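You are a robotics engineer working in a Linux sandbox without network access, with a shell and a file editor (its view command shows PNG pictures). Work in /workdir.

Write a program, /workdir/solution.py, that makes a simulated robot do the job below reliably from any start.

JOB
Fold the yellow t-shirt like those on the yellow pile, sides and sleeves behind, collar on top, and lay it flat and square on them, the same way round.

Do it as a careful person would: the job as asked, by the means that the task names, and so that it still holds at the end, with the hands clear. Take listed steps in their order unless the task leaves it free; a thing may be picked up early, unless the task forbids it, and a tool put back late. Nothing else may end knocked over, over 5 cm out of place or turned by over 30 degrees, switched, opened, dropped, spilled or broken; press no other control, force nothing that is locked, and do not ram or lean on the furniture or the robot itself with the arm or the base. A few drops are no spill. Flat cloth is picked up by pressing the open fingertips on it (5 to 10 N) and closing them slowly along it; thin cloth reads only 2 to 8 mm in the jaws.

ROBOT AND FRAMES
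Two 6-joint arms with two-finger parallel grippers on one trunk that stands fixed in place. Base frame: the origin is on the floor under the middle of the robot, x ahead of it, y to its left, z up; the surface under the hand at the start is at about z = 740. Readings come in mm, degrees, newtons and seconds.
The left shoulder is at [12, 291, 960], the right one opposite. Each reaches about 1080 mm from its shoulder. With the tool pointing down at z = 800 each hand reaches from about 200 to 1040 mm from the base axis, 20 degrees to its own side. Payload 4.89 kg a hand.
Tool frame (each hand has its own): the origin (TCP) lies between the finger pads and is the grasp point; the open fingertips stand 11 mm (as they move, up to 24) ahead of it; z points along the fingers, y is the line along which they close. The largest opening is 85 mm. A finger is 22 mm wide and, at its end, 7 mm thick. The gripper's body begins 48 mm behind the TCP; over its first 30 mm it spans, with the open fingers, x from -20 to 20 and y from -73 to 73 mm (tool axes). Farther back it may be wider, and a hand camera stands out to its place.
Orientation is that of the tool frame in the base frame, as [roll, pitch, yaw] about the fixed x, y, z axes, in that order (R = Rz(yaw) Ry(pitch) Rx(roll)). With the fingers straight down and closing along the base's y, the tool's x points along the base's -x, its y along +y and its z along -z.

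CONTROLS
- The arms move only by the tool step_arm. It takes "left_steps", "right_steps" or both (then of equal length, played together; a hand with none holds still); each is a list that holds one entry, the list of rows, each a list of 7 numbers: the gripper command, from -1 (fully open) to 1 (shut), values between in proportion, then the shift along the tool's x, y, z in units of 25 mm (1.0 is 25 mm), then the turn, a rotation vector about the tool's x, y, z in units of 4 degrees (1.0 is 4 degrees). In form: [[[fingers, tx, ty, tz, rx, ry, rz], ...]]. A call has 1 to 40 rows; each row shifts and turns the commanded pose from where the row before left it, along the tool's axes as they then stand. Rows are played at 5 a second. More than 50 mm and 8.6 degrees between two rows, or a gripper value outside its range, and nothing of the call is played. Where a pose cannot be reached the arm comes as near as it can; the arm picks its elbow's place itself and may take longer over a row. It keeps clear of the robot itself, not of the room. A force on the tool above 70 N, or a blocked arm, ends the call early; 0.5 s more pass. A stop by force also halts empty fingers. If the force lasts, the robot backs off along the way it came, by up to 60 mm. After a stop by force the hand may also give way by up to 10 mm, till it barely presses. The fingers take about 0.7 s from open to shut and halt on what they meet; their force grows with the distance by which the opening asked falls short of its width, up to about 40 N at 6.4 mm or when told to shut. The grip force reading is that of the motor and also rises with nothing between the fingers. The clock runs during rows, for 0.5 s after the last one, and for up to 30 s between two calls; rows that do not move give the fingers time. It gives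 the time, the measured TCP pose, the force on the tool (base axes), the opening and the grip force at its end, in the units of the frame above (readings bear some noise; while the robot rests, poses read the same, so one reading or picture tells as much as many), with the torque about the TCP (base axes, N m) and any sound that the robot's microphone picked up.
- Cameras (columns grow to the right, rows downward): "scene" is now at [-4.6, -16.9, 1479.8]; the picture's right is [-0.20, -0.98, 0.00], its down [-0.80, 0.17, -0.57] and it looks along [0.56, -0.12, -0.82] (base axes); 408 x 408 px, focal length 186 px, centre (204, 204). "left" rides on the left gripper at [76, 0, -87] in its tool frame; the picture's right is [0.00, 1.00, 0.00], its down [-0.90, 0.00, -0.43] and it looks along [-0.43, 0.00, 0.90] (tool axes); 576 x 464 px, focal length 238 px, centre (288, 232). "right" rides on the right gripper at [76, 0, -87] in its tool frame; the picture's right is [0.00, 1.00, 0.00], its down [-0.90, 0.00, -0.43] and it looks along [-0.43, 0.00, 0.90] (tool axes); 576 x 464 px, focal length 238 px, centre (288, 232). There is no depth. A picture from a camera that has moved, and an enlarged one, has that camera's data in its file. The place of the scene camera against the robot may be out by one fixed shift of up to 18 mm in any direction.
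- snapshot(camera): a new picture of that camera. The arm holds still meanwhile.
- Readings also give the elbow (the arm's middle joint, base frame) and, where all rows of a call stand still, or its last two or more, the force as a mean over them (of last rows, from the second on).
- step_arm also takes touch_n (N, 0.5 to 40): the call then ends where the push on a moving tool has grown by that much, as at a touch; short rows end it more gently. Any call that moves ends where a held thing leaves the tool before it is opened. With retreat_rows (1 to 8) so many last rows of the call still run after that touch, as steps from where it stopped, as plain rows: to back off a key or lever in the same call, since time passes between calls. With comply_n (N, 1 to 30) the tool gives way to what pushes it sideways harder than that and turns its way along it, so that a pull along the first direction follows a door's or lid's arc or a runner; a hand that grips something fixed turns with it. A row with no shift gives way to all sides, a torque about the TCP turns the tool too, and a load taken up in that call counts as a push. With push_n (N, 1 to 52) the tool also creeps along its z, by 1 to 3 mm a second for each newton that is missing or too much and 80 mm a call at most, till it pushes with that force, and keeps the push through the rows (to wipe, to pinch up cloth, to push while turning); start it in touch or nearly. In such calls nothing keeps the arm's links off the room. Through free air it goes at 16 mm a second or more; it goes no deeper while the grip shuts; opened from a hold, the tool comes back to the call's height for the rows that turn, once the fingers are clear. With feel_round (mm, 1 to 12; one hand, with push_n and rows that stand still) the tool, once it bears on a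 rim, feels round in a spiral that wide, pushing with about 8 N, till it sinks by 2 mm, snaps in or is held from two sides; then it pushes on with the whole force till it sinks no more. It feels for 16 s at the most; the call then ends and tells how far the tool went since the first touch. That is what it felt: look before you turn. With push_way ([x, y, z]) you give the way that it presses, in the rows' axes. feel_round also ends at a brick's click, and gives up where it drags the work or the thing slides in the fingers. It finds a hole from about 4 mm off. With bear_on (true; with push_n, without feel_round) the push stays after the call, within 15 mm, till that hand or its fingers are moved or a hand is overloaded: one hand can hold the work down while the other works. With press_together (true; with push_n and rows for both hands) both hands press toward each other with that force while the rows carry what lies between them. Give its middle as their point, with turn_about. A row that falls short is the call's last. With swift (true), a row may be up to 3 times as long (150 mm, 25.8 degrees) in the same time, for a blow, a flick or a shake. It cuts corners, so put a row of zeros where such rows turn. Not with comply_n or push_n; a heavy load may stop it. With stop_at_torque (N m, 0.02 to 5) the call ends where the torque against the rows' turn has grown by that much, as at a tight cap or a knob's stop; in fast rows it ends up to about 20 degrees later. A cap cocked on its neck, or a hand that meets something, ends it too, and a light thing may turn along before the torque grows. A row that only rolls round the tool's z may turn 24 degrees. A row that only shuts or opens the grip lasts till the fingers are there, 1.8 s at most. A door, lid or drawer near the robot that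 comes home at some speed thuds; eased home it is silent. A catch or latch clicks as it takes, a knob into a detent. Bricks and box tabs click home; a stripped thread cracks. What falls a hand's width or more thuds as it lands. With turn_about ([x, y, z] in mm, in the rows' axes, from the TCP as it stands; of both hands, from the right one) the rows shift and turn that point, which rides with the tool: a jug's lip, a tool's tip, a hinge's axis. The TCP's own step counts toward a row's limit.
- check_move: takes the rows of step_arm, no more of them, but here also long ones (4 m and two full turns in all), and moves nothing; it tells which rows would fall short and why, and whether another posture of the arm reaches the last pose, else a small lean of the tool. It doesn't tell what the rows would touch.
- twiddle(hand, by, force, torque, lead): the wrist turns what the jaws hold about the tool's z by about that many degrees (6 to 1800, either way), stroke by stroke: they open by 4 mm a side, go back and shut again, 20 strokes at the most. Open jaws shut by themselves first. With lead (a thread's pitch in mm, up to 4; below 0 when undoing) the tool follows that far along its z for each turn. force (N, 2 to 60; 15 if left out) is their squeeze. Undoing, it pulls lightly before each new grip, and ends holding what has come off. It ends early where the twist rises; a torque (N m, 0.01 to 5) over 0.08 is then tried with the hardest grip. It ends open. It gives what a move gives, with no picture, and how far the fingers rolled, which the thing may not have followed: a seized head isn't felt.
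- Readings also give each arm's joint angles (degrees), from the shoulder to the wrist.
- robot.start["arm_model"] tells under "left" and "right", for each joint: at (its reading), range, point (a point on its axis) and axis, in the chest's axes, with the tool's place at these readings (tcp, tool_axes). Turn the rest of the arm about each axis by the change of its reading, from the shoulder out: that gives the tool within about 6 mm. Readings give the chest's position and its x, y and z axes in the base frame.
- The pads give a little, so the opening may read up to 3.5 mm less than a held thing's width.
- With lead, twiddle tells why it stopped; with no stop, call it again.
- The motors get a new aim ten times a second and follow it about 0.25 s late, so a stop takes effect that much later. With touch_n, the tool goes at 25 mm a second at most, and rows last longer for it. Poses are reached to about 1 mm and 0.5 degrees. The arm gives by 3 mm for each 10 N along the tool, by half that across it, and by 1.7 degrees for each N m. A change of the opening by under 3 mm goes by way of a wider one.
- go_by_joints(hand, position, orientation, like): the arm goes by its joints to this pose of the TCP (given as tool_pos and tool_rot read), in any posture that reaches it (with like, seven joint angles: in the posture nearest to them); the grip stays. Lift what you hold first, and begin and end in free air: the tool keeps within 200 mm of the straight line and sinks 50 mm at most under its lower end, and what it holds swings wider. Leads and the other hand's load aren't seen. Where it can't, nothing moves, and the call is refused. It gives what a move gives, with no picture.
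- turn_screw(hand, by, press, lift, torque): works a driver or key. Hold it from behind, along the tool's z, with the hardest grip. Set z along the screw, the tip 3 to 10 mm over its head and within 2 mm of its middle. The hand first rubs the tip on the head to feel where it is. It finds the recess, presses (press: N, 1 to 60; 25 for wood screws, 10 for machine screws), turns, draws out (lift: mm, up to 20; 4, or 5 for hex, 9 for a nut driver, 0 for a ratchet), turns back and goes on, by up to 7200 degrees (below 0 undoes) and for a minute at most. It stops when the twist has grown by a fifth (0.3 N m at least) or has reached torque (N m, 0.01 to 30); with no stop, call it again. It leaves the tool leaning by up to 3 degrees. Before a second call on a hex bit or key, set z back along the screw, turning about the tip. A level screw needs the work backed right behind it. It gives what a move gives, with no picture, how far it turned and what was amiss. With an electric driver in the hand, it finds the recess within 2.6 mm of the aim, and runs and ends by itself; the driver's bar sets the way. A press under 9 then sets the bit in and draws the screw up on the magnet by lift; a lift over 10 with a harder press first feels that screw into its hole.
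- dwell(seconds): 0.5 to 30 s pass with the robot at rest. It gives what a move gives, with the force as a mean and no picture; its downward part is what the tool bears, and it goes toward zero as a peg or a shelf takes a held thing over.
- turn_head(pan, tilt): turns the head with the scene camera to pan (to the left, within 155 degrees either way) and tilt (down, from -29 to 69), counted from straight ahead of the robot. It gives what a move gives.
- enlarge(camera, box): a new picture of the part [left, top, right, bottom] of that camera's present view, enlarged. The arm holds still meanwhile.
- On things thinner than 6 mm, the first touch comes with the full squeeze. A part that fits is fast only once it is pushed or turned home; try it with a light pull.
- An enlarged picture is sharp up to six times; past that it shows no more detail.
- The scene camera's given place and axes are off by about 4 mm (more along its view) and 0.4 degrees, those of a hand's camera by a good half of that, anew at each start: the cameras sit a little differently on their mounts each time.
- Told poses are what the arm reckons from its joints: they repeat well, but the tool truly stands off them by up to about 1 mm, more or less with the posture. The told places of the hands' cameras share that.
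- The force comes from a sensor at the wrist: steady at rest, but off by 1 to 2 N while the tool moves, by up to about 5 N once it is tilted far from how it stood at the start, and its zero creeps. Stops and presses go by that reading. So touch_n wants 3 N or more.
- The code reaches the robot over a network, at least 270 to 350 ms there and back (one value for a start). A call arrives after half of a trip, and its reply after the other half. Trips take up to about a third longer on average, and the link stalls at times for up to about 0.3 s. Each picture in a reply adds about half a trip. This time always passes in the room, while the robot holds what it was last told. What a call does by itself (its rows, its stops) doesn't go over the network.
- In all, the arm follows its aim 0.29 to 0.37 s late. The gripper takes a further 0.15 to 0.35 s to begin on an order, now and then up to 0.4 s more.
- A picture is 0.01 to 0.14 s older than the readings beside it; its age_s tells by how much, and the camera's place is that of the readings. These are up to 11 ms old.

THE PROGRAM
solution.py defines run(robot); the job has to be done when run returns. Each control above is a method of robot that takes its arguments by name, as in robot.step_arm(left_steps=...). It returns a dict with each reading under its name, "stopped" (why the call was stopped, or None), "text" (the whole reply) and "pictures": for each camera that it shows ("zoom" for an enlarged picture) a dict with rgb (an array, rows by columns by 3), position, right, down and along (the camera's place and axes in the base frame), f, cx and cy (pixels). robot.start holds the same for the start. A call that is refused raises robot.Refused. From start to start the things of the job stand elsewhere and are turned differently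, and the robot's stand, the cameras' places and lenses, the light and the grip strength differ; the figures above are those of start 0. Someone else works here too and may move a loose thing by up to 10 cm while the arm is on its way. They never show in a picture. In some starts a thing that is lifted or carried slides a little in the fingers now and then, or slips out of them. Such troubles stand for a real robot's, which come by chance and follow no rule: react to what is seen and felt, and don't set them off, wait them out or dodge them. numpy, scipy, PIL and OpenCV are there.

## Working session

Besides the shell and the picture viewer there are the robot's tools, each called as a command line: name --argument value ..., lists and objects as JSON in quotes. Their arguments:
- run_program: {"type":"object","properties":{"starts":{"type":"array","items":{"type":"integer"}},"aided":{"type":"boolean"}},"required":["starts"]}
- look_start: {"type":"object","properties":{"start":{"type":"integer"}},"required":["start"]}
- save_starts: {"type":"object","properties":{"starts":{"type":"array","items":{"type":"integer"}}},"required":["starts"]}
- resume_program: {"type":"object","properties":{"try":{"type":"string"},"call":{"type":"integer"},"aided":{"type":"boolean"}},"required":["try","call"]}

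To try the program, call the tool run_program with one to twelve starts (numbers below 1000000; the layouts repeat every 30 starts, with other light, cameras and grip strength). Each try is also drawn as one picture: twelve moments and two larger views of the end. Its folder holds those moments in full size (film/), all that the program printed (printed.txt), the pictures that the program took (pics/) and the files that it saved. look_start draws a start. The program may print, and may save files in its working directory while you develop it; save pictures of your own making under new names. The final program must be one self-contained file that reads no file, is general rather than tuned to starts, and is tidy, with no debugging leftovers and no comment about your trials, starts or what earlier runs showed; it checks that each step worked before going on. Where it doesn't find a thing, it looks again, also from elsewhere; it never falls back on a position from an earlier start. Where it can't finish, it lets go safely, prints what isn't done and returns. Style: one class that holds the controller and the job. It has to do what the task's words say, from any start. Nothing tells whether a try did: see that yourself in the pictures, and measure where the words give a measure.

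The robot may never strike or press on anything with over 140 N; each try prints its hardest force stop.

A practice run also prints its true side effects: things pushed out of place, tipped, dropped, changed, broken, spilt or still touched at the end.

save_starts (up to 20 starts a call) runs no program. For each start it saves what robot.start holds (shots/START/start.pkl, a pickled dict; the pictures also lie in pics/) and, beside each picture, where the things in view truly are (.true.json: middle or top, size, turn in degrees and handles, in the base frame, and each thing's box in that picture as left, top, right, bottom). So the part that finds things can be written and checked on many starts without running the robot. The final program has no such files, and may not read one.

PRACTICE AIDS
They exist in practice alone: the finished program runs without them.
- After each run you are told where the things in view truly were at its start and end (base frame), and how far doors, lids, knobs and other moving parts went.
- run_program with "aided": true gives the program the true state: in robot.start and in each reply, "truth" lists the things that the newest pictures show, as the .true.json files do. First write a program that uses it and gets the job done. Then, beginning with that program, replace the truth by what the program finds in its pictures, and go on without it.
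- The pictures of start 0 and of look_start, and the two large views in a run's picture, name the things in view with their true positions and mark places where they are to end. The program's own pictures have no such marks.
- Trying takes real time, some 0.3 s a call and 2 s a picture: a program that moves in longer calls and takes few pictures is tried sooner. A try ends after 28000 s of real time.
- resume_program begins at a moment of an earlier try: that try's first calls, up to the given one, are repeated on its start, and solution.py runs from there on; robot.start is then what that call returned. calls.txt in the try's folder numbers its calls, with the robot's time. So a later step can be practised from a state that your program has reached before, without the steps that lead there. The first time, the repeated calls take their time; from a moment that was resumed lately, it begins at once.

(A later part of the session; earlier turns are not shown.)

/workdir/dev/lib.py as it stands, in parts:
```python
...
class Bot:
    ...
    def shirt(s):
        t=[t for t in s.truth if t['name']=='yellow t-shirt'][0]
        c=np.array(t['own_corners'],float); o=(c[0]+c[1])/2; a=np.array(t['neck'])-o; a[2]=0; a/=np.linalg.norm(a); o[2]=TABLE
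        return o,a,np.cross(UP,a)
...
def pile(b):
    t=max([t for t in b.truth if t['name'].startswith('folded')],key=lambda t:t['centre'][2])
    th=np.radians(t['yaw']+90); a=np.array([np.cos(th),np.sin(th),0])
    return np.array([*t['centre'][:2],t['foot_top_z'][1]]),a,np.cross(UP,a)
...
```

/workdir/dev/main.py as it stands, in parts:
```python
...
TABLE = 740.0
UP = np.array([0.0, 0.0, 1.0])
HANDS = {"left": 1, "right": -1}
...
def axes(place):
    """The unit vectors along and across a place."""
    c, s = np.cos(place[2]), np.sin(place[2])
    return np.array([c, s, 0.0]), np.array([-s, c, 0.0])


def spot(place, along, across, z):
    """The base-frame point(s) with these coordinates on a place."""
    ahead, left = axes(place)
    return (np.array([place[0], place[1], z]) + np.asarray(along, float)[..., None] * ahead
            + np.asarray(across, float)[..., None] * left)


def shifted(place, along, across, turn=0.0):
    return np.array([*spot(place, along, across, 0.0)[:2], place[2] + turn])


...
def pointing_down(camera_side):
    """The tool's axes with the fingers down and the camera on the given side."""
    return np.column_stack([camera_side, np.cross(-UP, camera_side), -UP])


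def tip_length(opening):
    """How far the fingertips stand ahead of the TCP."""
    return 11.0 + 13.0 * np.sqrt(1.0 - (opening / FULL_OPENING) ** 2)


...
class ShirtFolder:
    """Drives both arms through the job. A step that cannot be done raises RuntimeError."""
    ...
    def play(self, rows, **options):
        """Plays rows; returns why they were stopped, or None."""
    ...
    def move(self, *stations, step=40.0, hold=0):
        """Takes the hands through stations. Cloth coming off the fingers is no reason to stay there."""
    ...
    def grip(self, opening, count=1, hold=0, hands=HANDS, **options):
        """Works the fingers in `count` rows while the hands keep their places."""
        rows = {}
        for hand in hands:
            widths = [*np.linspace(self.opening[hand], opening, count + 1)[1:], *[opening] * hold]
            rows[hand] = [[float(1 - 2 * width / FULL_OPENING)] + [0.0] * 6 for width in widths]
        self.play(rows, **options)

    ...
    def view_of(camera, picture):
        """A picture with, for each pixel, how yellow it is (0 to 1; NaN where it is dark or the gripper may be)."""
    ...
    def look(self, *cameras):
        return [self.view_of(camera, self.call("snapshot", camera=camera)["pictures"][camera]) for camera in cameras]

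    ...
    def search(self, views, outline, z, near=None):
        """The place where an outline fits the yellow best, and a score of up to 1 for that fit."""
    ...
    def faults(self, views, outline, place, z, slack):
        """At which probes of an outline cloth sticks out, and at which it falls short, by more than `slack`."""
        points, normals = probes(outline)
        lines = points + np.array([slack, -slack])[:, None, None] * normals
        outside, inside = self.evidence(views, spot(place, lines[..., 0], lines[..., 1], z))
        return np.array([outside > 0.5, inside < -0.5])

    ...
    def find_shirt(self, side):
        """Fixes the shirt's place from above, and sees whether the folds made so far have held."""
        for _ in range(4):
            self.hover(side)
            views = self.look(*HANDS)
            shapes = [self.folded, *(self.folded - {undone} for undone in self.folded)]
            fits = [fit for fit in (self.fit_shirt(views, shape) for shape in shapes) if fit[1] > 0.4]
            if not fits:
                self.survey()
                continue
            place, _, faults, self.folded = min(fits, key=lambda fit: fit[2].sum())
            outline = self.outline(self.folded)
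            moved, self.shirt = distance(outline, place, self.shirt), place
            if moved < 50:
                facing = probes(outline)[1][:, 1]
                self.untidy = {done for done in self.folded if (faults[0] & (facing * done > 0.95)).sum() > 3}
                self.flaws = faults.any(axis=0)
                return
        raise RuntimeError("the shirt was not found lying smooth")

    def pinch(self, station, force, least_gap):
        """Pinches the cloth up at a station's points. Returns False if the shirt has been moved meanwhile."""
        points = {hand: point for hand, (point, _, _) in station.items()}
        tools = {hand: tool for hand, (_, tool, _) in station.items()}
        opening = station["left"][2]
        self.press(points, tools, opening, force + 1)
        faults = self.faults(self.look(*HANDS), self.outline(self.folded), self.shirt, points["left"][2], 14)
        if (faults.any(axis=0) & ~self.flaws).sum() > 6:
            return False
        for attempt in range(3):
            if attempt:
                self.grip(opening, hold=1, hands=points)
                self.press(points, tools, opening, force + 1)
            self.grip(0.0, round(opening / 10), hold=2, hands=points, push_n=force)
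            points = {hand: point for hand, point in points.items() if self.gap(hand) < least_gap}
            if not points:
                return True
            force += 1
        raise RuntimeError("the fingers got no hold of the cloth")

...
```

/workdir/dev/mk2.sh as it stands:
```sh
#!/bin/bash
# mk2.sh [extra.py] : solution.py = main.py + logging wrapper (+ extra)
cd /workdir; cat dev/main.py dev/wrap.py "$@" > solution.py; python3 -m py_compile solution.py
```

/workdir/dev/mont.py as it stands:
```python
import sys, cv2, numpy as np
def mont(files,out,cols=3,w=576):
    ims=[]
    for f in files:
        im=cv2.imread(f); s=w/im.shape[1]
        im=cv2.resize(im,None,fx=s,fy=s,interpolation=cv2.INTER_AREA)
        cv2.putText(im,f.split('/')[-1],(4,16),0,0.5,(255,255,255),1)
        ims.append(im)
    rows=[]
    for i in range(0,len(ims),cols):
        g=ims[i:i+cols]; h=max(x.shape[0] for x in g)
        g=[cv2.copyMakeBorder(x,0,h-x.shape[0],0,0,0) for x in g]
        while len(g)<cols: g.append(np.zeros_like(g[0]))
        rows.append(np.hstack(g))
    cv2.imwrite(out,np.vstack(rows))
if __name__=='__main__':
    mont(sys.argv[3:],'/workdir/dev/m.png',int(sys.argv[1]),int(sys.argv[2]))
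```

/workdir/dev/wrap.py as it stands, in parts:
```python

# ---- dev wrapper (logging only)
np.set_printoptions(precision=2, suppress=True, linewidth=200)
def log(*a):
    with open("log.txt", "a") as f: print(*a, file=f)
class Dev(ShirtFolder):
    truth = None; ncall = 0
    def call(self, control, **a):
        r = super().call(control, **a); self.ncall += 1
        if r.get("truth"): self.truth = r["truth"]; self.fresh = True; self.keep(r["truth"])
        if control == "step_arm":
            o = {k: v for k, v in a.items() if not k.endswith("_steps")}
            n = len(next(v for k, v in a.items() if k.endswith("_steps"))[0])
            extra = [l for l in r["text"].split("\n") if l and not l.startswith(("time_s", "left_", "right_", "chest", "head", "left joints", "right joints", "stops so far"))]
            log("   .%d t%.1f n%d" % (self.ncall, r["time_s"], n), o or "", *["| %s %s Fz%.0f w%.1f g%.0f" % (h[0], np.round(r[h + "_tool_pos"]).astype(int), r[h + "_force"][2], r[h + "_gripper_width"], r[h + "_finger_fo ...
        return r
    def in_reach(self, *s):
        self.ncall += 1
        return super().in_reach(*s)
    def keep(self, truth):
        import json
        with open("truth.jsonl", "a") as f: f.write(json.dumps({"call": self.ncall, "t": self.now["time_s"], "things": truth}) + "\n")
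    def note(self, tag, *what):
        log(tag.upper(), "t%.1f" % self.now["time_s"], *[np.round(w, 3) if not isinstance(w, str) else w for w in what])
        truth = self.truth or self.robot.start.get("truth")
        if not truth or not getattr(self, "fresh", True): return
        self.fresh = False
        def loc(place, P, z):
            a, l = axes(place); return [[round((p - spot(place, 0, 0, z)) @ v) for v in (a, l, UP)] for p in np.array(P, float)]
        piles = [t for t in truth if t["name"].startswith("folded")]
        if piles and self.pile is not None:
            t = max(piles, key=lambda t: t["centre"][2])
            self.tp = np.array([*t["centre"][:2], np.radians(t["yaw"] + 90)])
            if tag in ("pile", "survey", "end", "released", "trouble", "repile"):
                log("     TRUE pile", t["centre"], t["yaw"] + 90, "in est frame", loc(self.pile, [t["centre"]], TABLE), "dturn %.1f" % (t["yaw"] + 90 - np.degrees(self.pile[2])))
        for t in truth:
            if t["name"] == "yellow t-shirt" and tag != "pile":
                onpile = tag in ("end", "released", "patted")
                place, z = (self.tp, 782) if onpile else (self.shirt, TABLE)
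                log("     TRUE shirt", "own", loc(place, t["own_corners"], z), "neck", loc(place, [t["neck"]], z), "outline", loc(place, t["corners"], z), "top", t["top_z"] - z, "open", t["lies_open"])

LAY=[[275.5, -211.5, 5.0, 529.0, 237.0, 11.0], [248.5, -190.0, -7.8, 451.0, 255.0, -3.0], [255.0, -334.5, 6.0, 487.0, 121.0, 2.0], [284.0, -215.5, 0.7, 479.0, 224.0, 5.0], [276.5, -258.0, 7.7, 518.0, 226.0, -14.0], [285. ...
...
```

```bash
cd /workdir/dev && python3 - <<'EOF'
import re
s=open('main.py').read()
s=s.replace("if (faults.any(axis=0) & ~self.flaws).sum() > 6:","if (faults.any(axis=0) & ~self.flaws).sum() > 5:")
s=s.replace("""            fits = [fit for fit in (self.fit_shirt(views, shape) for shape in shapes) if fit[1] > 0.4]
            if not fits:
                self.survey()
                continue
            place, _, faults, self.folded = min(fits, key=lambda fit: fit[2].sum())
            outline = self.outline(self.folded)
""","""            place, score, faults, folded = min((self.fit_shirt(views, shape) for shape in shapes),
                                               key=lambda fit: fit[2].sum() - 50 * fit[1])
            if score < 0.4 or faults.sum() > 45:
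                self.survey()
                continue
            self.folded, outline = folded, self.outline(folded)
""")
open('main.py','w').write(s)
lay=re.search(r'^LAY=.*$',open('wrap_v1.py').read(),re.M).group(0)
open('wrap.py','w').write('''

# ---- dev wrapper (logging only)
np.set_printoptions(precision=2, suppress=True, linewidth=200)
def log(*a):
    with open("log.txt", "a") as f: print(*a, file=f)
class Dev(ShirtFolder):
    truth = None; ncall = 0; fresh = True; tp = None
    def call(self, control, **a):
        r = super().call(control, **a); self.ncall += 1
        if r.get("truth"): self.truth = r["truth"]; self.fresh = True; self.keep(r["truth"])
        if control == "step_arm":
            o = {k: v for k, v in a.items() if not k.endswith("_steps")}
            n = len(next(v for k, v in a.items() if k.endswith("_steps"))[0])
            log("   .%d t%.1f n%d" % (self.ncall, r["time_s"], n), o or "", *["| %s %s Fz%.0f w%.1f g%.0f" % (h[0], np.round(r[h + "_tool_pos"]).astype(int), r[h + "_force"][2], r[h + "_gripper_width"], r[h + "_finger_force"]) for h in HANDS], "STOP " + r["stopped"].split("; the commanded")[0] if r["stopped"] else "")
        return r
    def keep(self, truth):
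        import json
        with open("truth.jsonl", "a") as f: f.write(json.dumps({"call": self.ncall, "t": self.now["time_s"], "things": truth}) + "\\n")
    def note(self, tag, *what):
        log(tag.upper(), "#%d t%.1f" % (self.ncall, self.now["time_s"]), *[w if isinstance(w, (str, set, bool)) else np.round(w, 3) for w in what])
        truth = self.truth or self.robot.start.get("truth")
        if not truth or not self.fresh or self.shirt is None: return
        self.fresh = False
        def loc(place, P, z):
            a, l = axes(place); return [[round((p - spot(place, 0, 0, z)) @ v) for v in (a, l, UP)] for p in np.array(P, float)]
        piles = [t for t in truth if t["name"].startswith("folded") and t["centre"][2] > 765]
        if piles: self.tp = np.array([*piles[0]["centre"][:2], np.radians(piles[0]["yaw"] + 90)])
        for t in truth:
            if t["name"] == "yellow t-shirt" and tag != "pile":
                place, z = (self.tp, 782) if tag in ("end", "released", "patted") else (self.shirt, TABLE)
                log("     TRUE", "own", loc(place, t["own_corners"], z), "neck", loc(place, [t["neck"]], z), "outline", loc(place, t["corners"], z), "top", t["top_z"] - z)
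    def survey(self, views=None):
        super().survey(views); self.note("survey", self.shirt, self.pile)
    def measure_pile(self):
        super().measure_pile(); self.note("pile", self.pile, self.pile_top, self.pile_size)
    def fit_shirt(self, views, folded):
        r = super().fit_shirt(views, folded); log("  fit", folded, r[0], "%.2f" % r[1], r[2].sum(axis=1)); return r
    def find_shirt(self, side):
        super().find_shirt(side); self.note("shirt", self.shirt, self.folded, self.untidy)
    def pinch(self, *a):
        r = super().pinch(*a); self.note("pinch", r, [self.gap(h) for h in HANDS]); return r
    def carry(self, *a, **k):
        r = super().carry(*a, **k); self.note("carry", bool(r), [self.gap(h) for h in HANDS]); return r
    def pile_has_moved(self):
        r = super().pile_has_moved(); self.note("repile", r, self.pile); return r
    def inspect(self):
        try: super().inspect()
        finally: self.note("end")
    def let_go(self):
        super().let_go(); self.look(*HANDS); self.note("letgo")

%s

def layout(robot):
    f = ShirtFolder(robot); f.survey([f.view_of(*i) for i in robot.start["pictures"].items()])
    return int(np.argmin([np.hypot(*(f.shirt[:2] - L[:2])) + np.hypot(*(f.pile[:2] - L[3:5])) + 2 * abs(np.degrees(f.pile[2]) - L[5]) + 3 * abs(np.degrees(f.shirt[2]) - L[2]) for L in LAY]))
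def run(robot):
    Dev(robot).run()
'''.replace("\n%s\n","\n"+lay+"\n"))
EOF
cat > x5.py <<'EOF'
class X(Dev):
    """fault injection, one kind per layout"""
    done = False; ncarry = 0; npinch = 0; wide = 0.0; lie = None
    def once(self, *v):
        if self.var in v and not self.done: self.done = True; log("INJECT", self.var); return True
    def survey(self, views=None):
        super().survey(None if self.once(0) else views)
        if self.once(1): self.shirt = shifted(self.shirt, -60, 70, 0.15); self.pile = shifted(self.pile, 70, -60, 0.1)
    def find_shirt(self, side):
        super().find_shirt(side)
        if self.once(2): self.shirt = shifted(self.shirt, 30, 40)
    def lay_on_pile(self):
        if self.once(3): self.pile = shifted(self.pile, -50, -70, 0.15)
        super().lay_on_pile(); self.look("left"); self.note("released")
    def fold_line(self, side, along):
        return super().fold_line(side, along) + (self.wide if self.active else 0)
    active = False
    def along_side(self, *a):
        self.active = True; r = super().along_side(*a); self.active = False; return r
    def fold_side(self, side):
        self.wide = 30.0 if self.once(7 if side > 0 else 8) else 0.0
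        super().fold_side(side); self.wide = 0.0
    def gap(self, hand):
        if self.lie == hand: self.lie = None; return 0.0
        return super().gap(hand)
    def pinch(self, *a):
        self.npinch += 1
        if (self.npinch == 3 and self.once(9)) or (self.npinch == 1 and self.once(11)): self.lie = "right"
        return super().pinch(*a)
    def carry(self, *stations, step, hold=0):
        self.ncarry += 1
        plan = {4: (1, "left", 6), 5: (1, "right", 6), 6: (4, "left", 5), 10: (5, "left", 2)}.get(self.var)
        if plan and plan[0] == self.ncarry and self.once(self.var):
            rows = self.rows(stations, step); self.play({h: r[:plan[2]] for h, r in rows.items()})
            self.grip(25.0, hold=3, hands=[plan[1]]); self.look(*HANDS); self.note("slip"); return False
        return super().carry(*stations, step=step, hold=hold)
    def pat_flat(self):
        super().pat_flat(); self.look("left"); self.note("patted")
        tool = pointing_down(-axes(self.pile)[0]); top = self.pile_top + tip_length(0.0)
        for along in (50, 20, -15):
            at = lambda h: {"left": (spot(self.pile, along, 0, top + h), tool, 0.0)}
            self.move(at(60), at(34), step=25.0); self.grip(0.0, 8, hands=["left"], push_n=8); self.move(at(60), step=25.0)
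def run(robot):
    x = X(robot); x.var = layout(robot) % 12
    log("VARIANT", x.var)
    x.run()
EOF
./mk2.sh dev/x5.py; cd ..
```

```text
(no output)
```

run_program --starts '[60,61,62,63,64,65,66,67,68,69,70,71]' --aided true

```text
start 60: the program ran to its end; ended at 180 s after 88 calls; force stops 0; side effects: none; picture: runs/019_start60/film.png
truly, at the start (base frame, mm): yellow t-shirt middle [506.0, -191.0, 742.0], its own corners (two of the hem, then the upper outer ends) [[261.0, -46.0, 742.0], [290.0, -377.0, 742.0], [643.0, -433.0, 743.0], [598.0, 70.0, 743.0]], the middle of its top edge [708.0, -174.0, 742.0], 100% lying open; folded yellow t-shirt middle [529.0, 237.0, 771.0], turned -79.0 degrees; folded yellow t-shirt middle [539.0, 249.0, 750.0], turned -82.0 degrees; leaflet middle [882.0, 120.0, 873.0], turned -90.0 degrees
truly, at the end (base frame, mm): yellow t-shirt middle [515.0, 235.0, 795.0], its own corners (two of the hem, then the upper outer ends) [[600.0, 253.0, 785.0], [583.0, 236.0, 795.0], [553.0, 302.0, 801.0], [585.0, 204.0, 800.0]], the middle of its top edge [630.0, 255.0, 783.0], 27% lying open; folded yellow t-shirt middle [529.0, 237.0, 771.0], turned -79.0 degrees; folded yellow t-shirt middle [539.0, 249.0, 750.0], turned -82.0 degrees; coffee flask middle [570.0, 428.0, 776.0], turned -90.0 degrees; leaflet middle [882.0, 120.0, 873.0], turned -90.0 degrees; grounds cup middle [657.0, 428.0, 774.0], turned -90.0 degrees; water tank middle [743.0, 428.0, 787.0], turned -90.0 degrees; drip needle middle [480.0, 477.0, 792.0], turned 90.0 degrees; drip needle middle [480.0, 533.0, 792.0], turned 90.0 degrees; leaflet middle [882.0, -330.0, 873.0], turned -90.0 degrees; mesh filter middle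 [647.0, 515.0, 770.0], turned 90.0 degrees; cork funnel middle [560.0, 515.0, 748.0], turned 90.0 degrees
Done: the folded shirt lies flat and square on the pile.

start 61: the program ran to its end; ended at 181 s after 94 calls; force stops 0; side effects: kids tee is still touched; picture: runs/019_start61/film.png
truly, at the start (base frame, mm): yellow t-shirt middle [478.0, -222.0, 742.0], its own corners (two of the hem, then the upper outer ends) [[271.0, -25.0, 742.0], [226.0, -355.0, 742.0], [558.0, -487.0, 743.0], [626.0, 13.0, 743.0]], the middle of its top edge [679.0, -249.0, 742.0], 100% lying open; folded yellow t-shirt middle [451.0, 255.0, 771.0], turned -93.0 degrees; leaflet middle [882.0, 120.0, 873.0], turned -90.0 degrees; folded yellow t-shirt middle [461.0, 255.0, 750.0], turned -95.0 degrees
truly, at the end (base frame, mm): yellow t-shirt middle [480.0, 237.0, 866.0], its own corners (two of the hem, then the upper outer ends) [[498.0, 274.0, 783.0], [519.0, 211.0, 788.0], [511.0, 190.0, 787.0], [508.0, 294.0, 815.0]], the middle of its top edge [499.0, 207.0, 944.0], 15% lying open; folded yellow t-shirt middle [451.0, 255.0, 771.0], turned -93.0 degrees; folded yellow t-shirt middle [461.0, 255.0, 750.0], turned -95.0 degrees; coffee flask middle [570.0, 428.0, 776.0], turned -90.0 degrees; drip needle middle [480.0, 477.0, 792.0], turned 90.0 degrees; grounds cup middle [657.0, 428.0, 774.0], turned -90.0 degrees; drip needle middle [480.0, 533.0, 792.0], turned 90.0 degrees; water tank middle [743.0, 428.0, 787.0], turned -90.0 degrees; cork funnel middle [560.0, 515.0, 748.0], turned 90.0 degrees; leaflet middle [882.0, 120.0, 873.0], turned -90.0 degrees
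Not done: see it lie flat and square. Reason: the shirt does not lie flat and chest up on the pile.

start 62: the program ran to its end; ended at 166 s after 91 calls; force stops 0; side effects: none; picture: runs/019_start62/film.png
truly, at the start (base frame, mm): yellow t-shirt middle [485.0, -310.0, 742.0], its own corners (two of the hem, then the upper outer ends) [[237.0, -169.0, 742.0], [273.0, -500.0, 742.0], [626.0, -549.0, 743.0], [572.0, -47.0, 743.0]], the middle of its top edge [687.0, -289.0, 742.0], 100% lying open; folded yellow t-shirt middle [487.0, 121.0, 771.0], turned -88.0 degrees; folded yellow t-shirt middle [497.0, 126.0, 750.0], turned -90.0 degrees
truly, at the end (base frame, mm): yellow t-shirt middle [484.0, 122.0, 796.0], its own corners (two of the hem, then the upper outer ends) [[527.0, 129.0, 783.0], [543.0, 110.0, 783.0], [518.0, 175.0, 795.0], [533.0, 113.0, 794.0]], the middle of its top edge [602.0, 125.0, 782.0], 25% lying open; folded yellow t-shirt middle [487.0, 121.0, 771.0], turned -88.0 degrees; folded yellow t-shirt middle [497.0, 126.0, 750.0], turned -90.0 degrees; coffee flask middle [570.0, 328.0, 776.0], turned -90.0 degrees; drip needle middle [480.0, 377.0, 792.0], turned 90.0 degrees; grounds cup middle [657.0, 328.0, 774.0], turned -90.0 degrees; leaflet middle [882.0, 20.0, 873.0], turned -90.0 degrees; water tank middle [743.0, 328.0, 787.0], turned -90.0 degrees; drip needle middle [480.0, 433.0, 792.0], turned 90.0 degrees
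Done: the folded shirt lies flat and square on the pile.

start 63: the program ran to its end; ended at 163 s after 87 calls; force stops 0; side effects: none; picture: runs/019_start63/film.png
truly, at the start (base frame, mm): yellow t-shirt middle [515.0, -213.0, 742.0], its own corners (two of the hem, then the upper outer ends) [[282.0, -49.0, 742.0], [286.0, -382.0, 742.0], [633.0, -464.0, 743.0], [626.0, 41.0, 743.0]], the middle of its top edge [718.0, -210.0, 742.0], 100% lying open; folded yellow t-shirt middle [479.0, 224.0, 771.0], turned -85.0 degrees; folded yellow t-shirt middle [491.0, 231.0, 750.0], turned -88.0 degrees; leaflet middle [882.0, 120.0, 873.0], turned -90.0 degrees
truly, at the end (base frame, mm): yellow t-shirt middle [468.0, 231.0, 795.0], its own corners (two of the hem, then the upper outer ends) [[526.0, 240.0, 783.0], [564.0, 209.0, 784.0], [496.0, 289.0, 801.0], [521.0, 184.0, 798.0]], the middle of its top edge [584.0, 238.0, 788.0], 26% lying open; folded yellow t-shirt middle [479.0, 224.0, 771.0], turned -85.0 degrees; folded yellow t-shirt middle [491.0, 231.0, 750.0], turned -88.0 degrees; coffee flask middle [570.0, 428.0, 776.0], turned -90.0 degrees; drip needle middle [480.0, 477.0, 792.0], turned 90.0 degrees; grounds cup middle [657.0, 428.0, 774.0], turned -90.0 degrees; leaflet middle [882.0, 120.0, 873.0], turned -90.0 degrees; water tank middle [743.0, 428.0, 787.0], turned -90.0 degrees; drip needle middle [480.0, 533.0, 792.0], turned 90.0 degrees; cork funnel middle [560.0, 515.0, 748.0], turned 90.0 degrees
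Done: the folded shirt lies flat and square on the pile.

start 64: the program ran to its end; ended at 207 s after 108 calls; force stops 0; side effects: none; picture: runs/019_start64/film.png
truly, at the start (base frame, mm): yellow t-shirt middle [506.0, -227.0, 742.0], its own corners (two of the hem, then the upper outer ends) [[254.0, -93.0, 742.0], [299.0, -423.0, 742.0], [654.0, -462.0, 743.0], [586.0, 38.0, 743.0]], the middle of its top edge [707.0, -200.0, 742.0], 100% lying open; folded yellow t-shirt middle [518.0, 226.0, 771.0], turned -104.0 degrees; folded yellow t-shirt middle [528.0, 226.0, 750.0], turned -107.0 degrees; leaflet middle [882.0, 120.0, 873.0], turned -90.0 degrees
truly, at the end (base frame, mm): yellow t-shirt middle [505.0, 238.0, 798.0], its own corners (two of the hem, then the upper outer ends) [[589.0, 209.0, 784.0], [553.0, 211.0, 785.0], [571.0, 261.0, 800.0], [542.0, 198.0, 791.0]], the middle of its top edge [629.0, 206.0, 788.0], 26% lying open; folded yellow t-shirt middle [518.0, 226.0, 771.0], turned -104.0 degrees; folded yellow t-shirt middle [528.0, 226.0, 750.0], turned -107.0 degrees; coffee flask middle [570.0, 428.0, 776.0], turned -90.0 degrees; leaflet middle [882.0, 120.0, 873.0], turned -90.0 degrees; grounds cup middle [657.0, 428.0, 774.0], turned -90.0 degrees; drip needle middle [480.0, 477.0, 792.0], turned 90.0 degrees; water tank middle [743.0, 428.0, 787.0], turned -90.0 degrees; drip needle middle [480.0, 533.0, 792.0], turned 90.0 degrees
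Done: the folded shirt lies flat and square on the pile.

start 65: the program ran to its end; ended at 218 s after 106 calls; force stops 0; side effects: kids tee is still touched; picture: runs/019_start65/film.png
truly, at the start (base frame, mm): yellow t-shirt middle [513.0, -197.0, 742.0], its own corners (two of the hem, then the upper outer ends) [[313.0, 6.0, 742.0], [257.0, -322.0, 742.0], [584.0, -464.0, 743.0], [668.0, 33.0, 743.0]], the middle of its top edge [713.0, -231.0, 742.0], 100% lying open; folded yellow t-shirt middle [618.0, 230.0, 771.0], turned -78.0 degrees; folded yellow t-shirt middle [629.0, 242.0, 750.0], turned -81.0 degrees; leaflet middle [882.0, 120.0, 873.0], turned -90.0 degrees; coffee flask middle [570.0, 428.0, 776.0], turned -90.0 degrees
truly, at the end (base frame, mm): yellow t-shirt middle [658.0, 232.0, 847.0], its own corners (two of the hem, then the upper outer ends) [[683.0, 273.0, 786.0], [700.0, 211.0, 786.0], [688.0, 228.0, 788.0], [626.0, 307.0, 806.0]], the middle of its top edge [715.0, 261.0, 884.0], 16% lying open; folded yellow t-shirt middle [618.0, 230.0, 771.0], turned -78.0 degrees; folded yellow t-shirt middle [629.0, 242.0, 750.0], turned -81.0 degrees; leaflet middle [882.0, 120.0, 873.0], turned -90.0 degrees; water tank middle [743.0, 428.0, 787.0], turned -90.0 degrees; grounds cup middle [657.0, 428.0, 774.0], turned -90.0 degrees; leaflet middle [882.0, -330.0, 873.0], turned -90.0 degrees; coffee flask middle [570.0, 428.0, 776.0], turned -90.0 degrees; drip needle middle [480.0, 477.0, 792.0], turned 90.0 degrees; mesh filter middle [647.0, 515.0, 770.0], turned 90.0 degrees; tank lid middle [733.0, 515.0, 748.0], turned 90.0 degrees
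Not done: see it lie flat and square. Reason: the shirt does not lie flat and chest up on the pile.

start 66: the program ran to its end; ended at 135 s after 59 calls; force stops 0; side effects: none; picture: runs/019_start66/film.png
truly, at the start (base frame, mm): yellow t-shirt middle [519.0, -224.0, 742.0], its own corners (two of the hem, then the upper outer ends) [[295.0, -48.0, 742.0], [281.0, -380.0, 742.0], [623.0, -481.0, 743.0], [645.0, 23.0, 743.0]], the middle of its top edge [722.0, -233.0, 742.0], 100% lying open; leaflet middle [882.0, 120.0, 873.0], turned -90.0 degrees; folded yellow t-shirt middle [575.0, 257.0, 771.0], turned -100.0 degrees; folded yellow t-shirt middle [585.0, 255.0, 750.0], turned -103.0 degrees; grounds cup middle [657.0, 428.0, 774.0], turned -90.0 degrees; water tank middle [743.0, 428.0, 787.0], turned -90.0 degrees; coffee flask middle [570.0, 428.0, 776.0], turned -90.0 degrees
truly, at the end (base frame, mm): yellow t-shirt middle [527.0, -88.0, 751.0], its own corners (two of the hem, then the upper outer ends) [[332.0, -57.0, 741.0], [330.0, -55.0, 752.0], [618.0, -92.0, 745.0], [593.0, -186.0, 742.0]], the middle of its top edge [695.0, -140.0, 742.0], 37% lying open; folded yellow t-shirt middle [575.0, 257.0, 771.0], turned -100.0 degrees; folded yellow t-shirt middle [585.0, 255.0, 750.0], turned -103.0 degrees; leaflet middle [882.0, 120.0, 873.0], turned -90.0 degrees; leaflet middle [882.0, -330.0, 873.0], turned -90.0 degrees
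Not done: fold the shirt, lay it on the pile, pat it flat, see it lie flat and square. Reason: the fingers got no hold of the cloth.

start 67: the program ran to its end; ended at 126 s after 71 calls; force stops 0; side effects: none; picture: runs/019_start67/film.png
truly, at the start (base frame, mm): yellow t-shirt middle [486.0, -213.0, 742.0], its own corners (two of the hem, then the upper outer ends) [[296.0, -1.0, 742.0], [224.0, -326.0, 742.0], [544.0, -484.0, 743.0], [652.0, 8.0, 743.0]], the middle of its top edge [684.0, -257.0, 742.0], 100% lying open; folded yellow t-shirt middle [582.0, 236.0, 771.0], turned -75.0 degrees; folded yellow t-shirt middle [592.0, 248.0, 750.0], turned -78.0 degrees; leaflet middle [882.0, 120.0, 873.0], turned -90.0 degrees
truly, at the end (base frame, mm): yellow t-shirt middle [521.0, -58.0, 747.0], its own corners (two of the hem, then the upper outer ends) [[314.0, 49.0, 742.0], [279.0, -53.0, 742.0], [607.0, -107.0, 741.0], [645.0, -71.0, 751.0]], the middle of its top edge [712.0, -122.0, 742.0], 54% lying open; folded yellow t-shirt middle [582.0, 236.0, 771.0], turned -75.0 degrees; folded yellow t-shirt middle [592.0, 248.0, 750.0], turned -78.0 degrees; leaflet middle [882.0, 120.0, 873.0], turned -90.0 degrees; leaflet middle [882.0, -330.0, 873.0], turned -90.0 degrees; coffee flask middle [570.0, 428.0, 776.0], turned -90.0 degrees
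Not done: fold the shirt, lay it on the pile, pat it flat, see it lie flat and square. Reason: the folds would not stay.

start 68: the program ran to its end; ended at 132 s after 70 calls; force stops 0; side effects: none; picture: runs/019_start68/film.png
truly, at the start (base frame, mm): yellow t-shirt middle [512.0, -302.0, 742.0], its own corners (two of the hem, then the upper outer ends) [[288.0, -126.0, 742.0], [274.0, -459.0, 742.0], [617.0, -559.0, 743.0], [637.0, -55.0, 743.0]], the middle of its top edge [715.0, -310.0, 742.0], 100% lying open; folded yellow t-shirt middle [519.0, 115.0, 771.0], turned -72.0 degrees; folded yellow t-shirt middle [528.0, 125.0, 750.0], turned -74.0 degrees
truly, at the end (base frame, mm): yellow t-shirt middle [514.0, -236.0, 746.0], its own corners (two of the hem, then the upper outer ends) [[288.0, -187.0, 742.0], [285.0, -287.0, 742.0], [633.0, -225.0, 745.0], [623.0, -281.0, 741.0]], the middle of its top edge [713.0, -231.0, 742.0], 59% lying open; drip needle middle [530.0, 377.0, 792.0], turned 90.0 degrees; drip needle middle [530.0, 433.0, 792.0], turned 90.0 degrees; coffee flask middle [620.0, 328.0, 776.0], turned -90.0 degrees; cork funnel middle [610.0, 415.0, 748.0], turned 90.0 degrees; folded yellow t-shirt middle [519.0, 115.0, 771.0], turned -72.0 degrees; dripper shelf middle [545.0, 620.0, 757.0], turned -90.0 degrees; folded yellow t-shirt middle [528.0, 125.0, 750.0], turned -74.0 degrees; mesh filter middle [697.0, 415.0, 770.0], turned 90.0 degrees; grounds cup middle [707.0, 328.0, 774.0], turned -90.0 degrees
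Not done: fold the shirt, lay it on the pile, pat it flat, see it lie flat and square. Reason: the shirt was not found lying smooth.

start 69: the program ran to its end; ended at 182 s after 88 calls; force stops 0; side effects: none; picture: runs/019_start69/film.png
truly, at the start (base frame, mm): yellow t-shirt middle [496.0, -228.0, 742.0], its own corners (two of the hem, then the upper outer ends) [[288.0, -33.0, 742.0], [245.0, -363.0, 742.0], [577.0, -493.0, 743.0], [643.0, 7.0, 743.0]], the middle of its top edge [697.0, -254.0, 742.0], 100% lying open; folded yellow t-shirt middle [429.0, 228.0, 771.0], turned -102.0 degrees; folded yellow t-shirt middle [438.0, 226.0, 750.0], turned -105.0 degrees; leaflet middle [882.0, 120.0, 873.0], turned -90.0 degrees
truly, at the end (base frame, mm): yellow t-shirt middle [416.0, 232.0, 796.0], its own corners (two of the hem, then the upper outer ends) [[508.0, 213.0, 787.0], [478.0, 213.0, 787.0], [484.0, 273.0, 800.0], [457.0, 180.0, 804.0]], the middle of its top edge [517.0, 201.0, 783.0], 26% lying open; folded yellow t-shirt middle [429.0, 228.0, 771.0], turned -102.0 degrees; folded yellow t-shirt middle [438.0, 226.0, 750.0], turned -105.0 degrees; drip needle middle [480.0, 477.0, 792.0], turned 90.0 degrees; coffee flask middle [570.0, 428.0, 776.0], turned -90.0 degrees; grounds cup middle [657.0, 428.0, 774.0], turned -90.0 degrees; drip needle middle [480.0, 533.0, 792.0], turned 90.0 degrees
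Done: the folded shirt lies flat and square on the pile.

start 70: the program ran to its end; ended at 188 s after 104 calls; force stops 0; side effects: none; picture: runs/019_start70/film.png
truly, at the start (base frame, mm): yellow t-shirt middle [551.0, -188.0, 742.0], its own corners (two of the hem, then the upper outer ends) [[326.0, -14.0, 742.0], [314.0, -346.0, 742.0], [657.0, -444.0, 743.0], [675.0, 60.0, 743.0]], the middle of its top edge [754.0, -195.0, 742.0], 100% lying open; folded yellow t-shirt middle [615.0, 220.0, 771.0], turned -82.0 degrees; folded yellow t-shirt middle [626.0, 230.0, 750.0], turned -84.0 degrees; leaflet middle [932.0, 120.0, 873.0], turned -90.0 degrees; coffee flask middle [620.0, 428.0, 776.0], turned -90.0 degrees; grounds cup middle [707.0, 428.0, 774.0], turned -90.0 degrees; water tank middle [793.0, 428.0, 787.0], turned -90.0 degrees; drip needle middle [530.0, 477.0, 792.0], turned 90.0 degrees
truly, at the end (base frame, mm): yellow t-shirt middle [584.0, 210.0, 798.0], its own corners (two of the hem, then the upper outer ends) [[657.0, 182.0, 783.0], [673.0, 167.0, 783.0], [530.0, 242.0, 806.0], [551.0, 145.0, 803.0]], the middle of its top edge [616.0, 216.0, 806.0], 23% lying open; folded yellow t-shirt middle [615.0, 220.0, 771.0], turned -82.0 degrees; folded yellow t-shirt middle [626.0, 230.0, 750.0], turned -84.0 degrees; leaflet middle [932.0, 120.0, 873.0], turned -90.0 degrees; coffee flask middle [620.0, 428.0, 776.0], turned -90.0 degrees; grounds cup middle [707.0, 428.0, 774.0], turned -90.0 degrees; water tank middle [793.0, 428.0, 787.0], turned -90.0 degrees; drip needle middle [530.0, 477.0, 792.0], turned 90.0 degrees; leaflet middle [932.0, -330.0, 873.0], turned -90.0 degrees; mesh filter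 middle [697.0, 515.0, 770.0], turned 90.0 degrees
Done: the folded shirt lies flat and square on the pile.

start 71: the program ran to its end; ended at 176 s after 88 calls; force stops 0; side effects: none; picture: runs/019_start71/film.png
truly, at the start (base frame, mm): yellow t-shirt middle [548.0, -302.0, 742.0], its own corners (two of the hem, then the upper outer ends) [[289.0, -182.0, 742.0], [352.0, -509.0, 742.0], [709.0, -528.0, 743.0], [613.0, -32.0, 743.0]], the middle of its top edge [747.0, -263.0, 742.0], 100% lying open; folded yellow t-shirt middle [594.0, 131.0, 771.0], turned -96.0 degrees; folded yellow t-shirt middle [604.0, 129.0, 750.0], turned -98.0 degrees; leaflet middle [932.0, 20.0, 873.0], turned -90.0 degrees
truly, at the end (base frame, mm): yellow t-shirt middle [582.0, 134.0, 794.0], its own corners (two of the hem, then the upper outer ends) [[656.0, 122.0, 787.0], [665.0, 108.0, 787.0], [628.0, 184.0, 794.0], [618.0, 106.0, 796.0]], the middle of its top edge [698.0, 115.0, 783.0], 27% lying open; folded yellow t-shirt middle [595.0, 131.0, 771.0], turned -96.0 degrees; folded yellow t-shirt middle [604.0, 129.0, 750.0], turned -98.0 degrees; leaflet middle [932.0, 20.0, 873.0], turned -90.0 degrees; coffee flask middle [620.0, 328.0, 776.0], turned -90.0 degrees; grounds cup middle [707.0, 328.0, 774.0], turned -90.0 degrees; water tank middle [793.0, 328.0, 787.0], turned -90.0 degrees; drip needle middle [530.0, 377.0, 792.0], turned 90.0 degrees; drip needle middle [530.0, 433.0, 792.0], turned 90.0 degrees; mesh filter middle [697.0, 415.0, 770.0], turned 90.0 degrees; cork funnel middle [610.0, 415.0, 748.0], turned 90.0 degrees
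Done: the folded shirt lies flat and square on the pile.
```

```bash
cd /workdir; for s in 61 65; do echo == $s; grep -A200 RELEASED runs/019_start$s/log.txt | grep -A100 PATTED | cut -c1-200; done; for s in 60 61 62 63 64 65 69 70 71; do echo $s $(grep -A1 -E "^(RELEASED|PATTED|END)" runs/019_start$s/log.txt | grep -o "top .*"); done
```

```text
== 61
PATTED #77 t151.7
     TRUE own [[44, 19, 1], [72, -23, 7], [36, 50, 23], [27, -47, 14]] neck [[98, -5, 1]] outline [[-108, -75, 16], [103, -84, 6], [104, 80, 9], [-100, 80, 4]] top 38.0
   .78 t155.9 n14  | l [497 256 843] Fz1 w0.0 g29 | r [ 331 -139  970] Fz-0 w85.2 g0 
   .79 t158.6 n8 {'push_n': 8} | l [497 256 830] Fz1 w0.0 g31 | r [ 331 -139  970] Fz-0 w85.2 g0 
   .80 t159.9 n2  | l [496 255 869] Fz-0 w0.0 g32 | r [ 331 -139  970] Fz0 w85.2 g0 
   .81 t161.7 n4  | l [466 257 843] Fz1 w0.0 g31 | r [ 331 -139  970] Fz0 w85.2 g0 
   .82 t164.4 n8 {'push_n': 8} | l [467 257 832] Fz1 w0.0 g30 | r [ 331 -139  970] Fz0 w85.2 g0 
   .83 t165.8 n2  | l [466 256 869] Fz-0 w0.0 g30 | r [ 331 -139  970] Fz0 w85.2 g0 
   .84 t167.5 n4  | l [432 258 843] Fz1 w0.0 g30 | r [ 331 -139  970] Fz0 w85.2 g0 
   .85 t170.0 n8 {'push_n': 8} | l [432 258 833] Fz1 w0.0 g30 | r [ 331 -139  970] Fz-0 w85.2 g0 
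   .86 t171.4 n2  | l [432 258 869] Fz0 w0.0 g30 | r [ 331 -139  970] Fz0 w85.2 g0 
   .87 t173.5 n6  | l [ 496  315 1037] Fz-0 w85.2 g0 | r [ 331 -139  970] Fz-0 w85.2 g0 
   .89 t175.8 n4  | l [ 492  195 1038] Fz0 w85.2 g0 | r [ 331 -139  970] Fz1 w85.2 g0 
END #90 t175.8
     TRUE own [[46, 20, 2], [70, -39, 6], [65, -61, 11], [57, 55, 41]] neck [[49, -21, 175]] outline [[-43, -68, 26], [84, -87, 133], [91, 38, 130], [-10, 86, 34]] top 258.0
   .91 t178.6 n2  | l [ 492  195 1038] Fz1 w30.0 g0 | r [ 331 -139  970] Fz0 w29.7 g0 
   .92 t180.1 n3  | l [ 492  195 1038] Fz0 w30.0 g0 | r [ 331 -139 1038] Fz-0 w29.7 g0 
LETGO #94 t180.1
     TRUE own [[192, 408, 43], [221, 349, 48], [216, 327, 47], [199, 430, 75]] neck [[202, 342, 204]] outline [[104, 310, 56], [249, 291, 184], [214, 457, 47], [131, 468, 66]] top 287.0
== 65
PATTED #89 t185.6
     TRUE own [[68, 20, 4], [75, -26, 4], [62, 37, 17], [30, 23, 26]] neck [[104, 8, 1]] outline [[-103, 91, 6], [-111, -78, 8], [100, -91, 6], [98, 94, 6]] top 39.0
   .90 t190.1 n14  | l [664 241 838] Fz0 w0.0 g34 | r [ 604 -182  971] Fz0 w85.3 g0 
   .91 t192.8 n8 {'push_n': 8} | l [664 241 820] Fz1 w0.0 g33 | r [ 603 -182  971] Fz0 w85.3 g0 
   .92 t194.3 n2  | l [664 241 864] Fz0 w0.0 g33 | r [ 604 -182  970] Fz0 w85.3 g0 
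   .93 t196.2 n4  | l [635 235 839] Fz1 w0.0 g33 | r [ 603 -182  971] Fz0 w85.3 g0 
   .94 t198.9 n8 {'push_n': 8} | l [635 235 821] Fz2 w0.0 g33 | r [ 603 -182  971] Fz0 w85.3 g0 
   .95 t200.5 n2  | l [635 234 864] Fz0 w0.0 g33 | r [ 603 -182  971] Fz-0 w85.3 g0 
   .96 t202.4 n4  | l [600 228 838] Fz1 w0.0 g34 | r [ 603 -182  970] Fz0 w85.3 g0 
   .97 t205.1 n8 {'push_n': 8} | l [600 228 822] Fz1 w0.0 g33 | r [ 604 -182  970] Fz0 w85.3 g0 
   .98 t206.6 n2  | l [600 228 864] Fz10 w0.0 g34 | r [ 603 -182  970] Fz0 w85.3 g0 
   .99 t208.8 n6  | l [ 650  300 1033] Fz-0 w85.3 g0 | r [ 604 -182  970] Fz0 w85.3 g0 
   .101 t211.4 n5  | l [ 675  182 1033] Fz-0 w85.3 g0 | r [ 603 -182  971] Fz0 w85.3 g0 
END #102 t211.4
     TRUE own [[73, 29, 4], [76, -36, 5], [73, 9, 14], [14, 94, 34]] neck [[99, 47, 116]] outline [[-9, 87, 43], [-25, -74, 9], [128, -21, 99], [111, 57, 98]] top 246.0
   .103 t214.7 n2  | l [ 675  182 1033] Fz0 w30.4 g0 | r [ 603 -182  971] Fz0 w30.4 g0 
   .104 t216.5 n3  | l [ 675  182 1034] Fz0 w30.4 g0 | r [ 603 -182 1033] Fz0 w30.4 g0 
LETGO #106 t216.5
     TRUE own [[333, 477, 46], [360, 419, 46], [345, 434, 48], [271, 501, 66]] neck [[366, 471, 144]] outline [[239, 501, 75], [271, 340, 50], [411, 414, 127], [326, 520, 52]] top 277.0
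60 top 43.0 top 34.0 top 33.0
61 top 43.0 top 38.0 top 258.0
62 top 46.0 top 41.0 top 37.0
63 top 42.0 top 35.0 top 35.0
64 top 57.0 top 49.0 top 48.0
65 top 47.0 top 39.0 top 246.0
69 top 43.0 top 37.0 top 36.0
70 top 55.0 top 43.0 top 42.0
71 top 39.0 top 35.0 top 32.0
```

```bash
cd /workdir && grep -B22 PATTED runs/019_start61/log.txt | cut -c1-140 | head -24; ls runs/019_start61/pics | grep png | tail -7 | tr '\n' ' '; ls runs/019_start65/pics | grep png | tail -7 | tr '\n' ' '; python3 dev/mont.py 3 420 $(ls runs/019_start61/pics/*_left.png | tail -4 | sed -n '1p;2p;4p') $(ls runs/019_start65/pics/*_left.png | tail -4| sed -n '1p;2p;4p')
```

```text
RELEASED #56 t109.9
     TRUE own [[43, 18, 1], [71, -22, 8], [36, 47, 27], [28, -48, 18]] neck [[95, -2, 1]] outline [[-102, -74, 25], [102, -82, 6], [103, 80,
   .57 t112.2 n4  | l [362 336 835] Fz1 w0.0 g29 | r [356 187 835] Fz0 w0.0 g27 
   .58 t114.7 n8 {'push_n': 8} | l [361 334 824] Fz1 w0.0 g29 | r [356 192 813] Fz4 w0.0 g28 
   .59 t116.1 n2  | l [362 334 861] Fz0 w0.0 g29 | r [355 187 859] Fz-0 w0.0 g28 
   .60 t118.0 n4  | l [361 298 835] Fz-0 w0.0 g29 | r [358 224 834] Fz1 w0.0 g28 
   .61 t120.7 n8 {'push_n': 8} | l [360 297 825] Fz1 w0.0 g29 | r [357 226 824] Fz1 w0.0 g27 
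   .62 t122.0 n2  | l [360 297 861] Fz1 w0.0 g29 | r [357 224 860] Fz-2 w0.0 g28 
   .63 t124.0 n5  | l [419 333 837] Fz0 w0.0 g28 | r [414 184 837] Fz0 w0.0 g28 
   .64 t126.7 n8 {'push_n': 8} | l [419 332 826] Fz1 w0.0 g29 | r [414 188 813] Fz4 w0.0 g28 
   .65 t128.1 n2  | l [420 335 861] Fz0 w0.0 g29 | r [413 183 859] Fz-0 w0.0 g27 
   .66 t130.1 n5  | l [474 334 835] Fz1 w0.0 g29 | r [469 178 836] Fz1 w0.0 g28 
   .67 t132.6 n8 {'push_n': 8} | l [474 333 825] Fz1 w0.0 g29 | r [469 183 814] Fz4 w0.0 g27 
   .68 t133.9 n2  | l [475 334 861] Fz-0 w0.0 g29 | r [468 178 859] Fz-0 w0.0 g28 
   .69 t136.2 n5  | l [530 332 835] Fz0 w0.0 g29 | r [524 177 836] Fz-0 w0.0 g27 
   .70 t138.8 n8 {'push_n': 8} | l [529 329 817] Fz1 w0.0 g29 | r [524 182 811] Fz4 w0.0 g27 
   .71 t140.3 n3  | l [530 332 861] Fz-0 w0.0 g29 | r [523 176 859] Fz-0 w0.0 g28 
   .72 t142.2 n5  | l [477 293 835] Fz1 w0.0 g29 | r [475 220 836] Fz2 w0.0 g28 
   .73 t144.8 n8 {'push_n': 8} | l [477 292 827] Fz1 w0.0 g29 | r [475 221 828] Fz2 w0.0 g27 
   .74 t146.4 n2  | l [477 293 860] Fz-3 w0.0 g29 | r [475 220 861] Fz2 w0.0 g28 
   .75 t148.3 n4  | l [451 361 982] Fz0 w84.9 g0 | r [442 155 981] Fz-0 w85.2 g0 
   .76 t151.7 n12  | l [451 361 982] Fz0 w84.9 g0 | r [ 331 -139  970] Fz-0 w85.2 g0 
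PATTED #77 t151.7
066_right.png 071_left.png 097_left.png 111_left.png 113_left.png 116_left.png 117_right.png 082_right.png 087_left.png 113_left.png 126_left.png 128_left.png 131_left.png 132_right.png 
```

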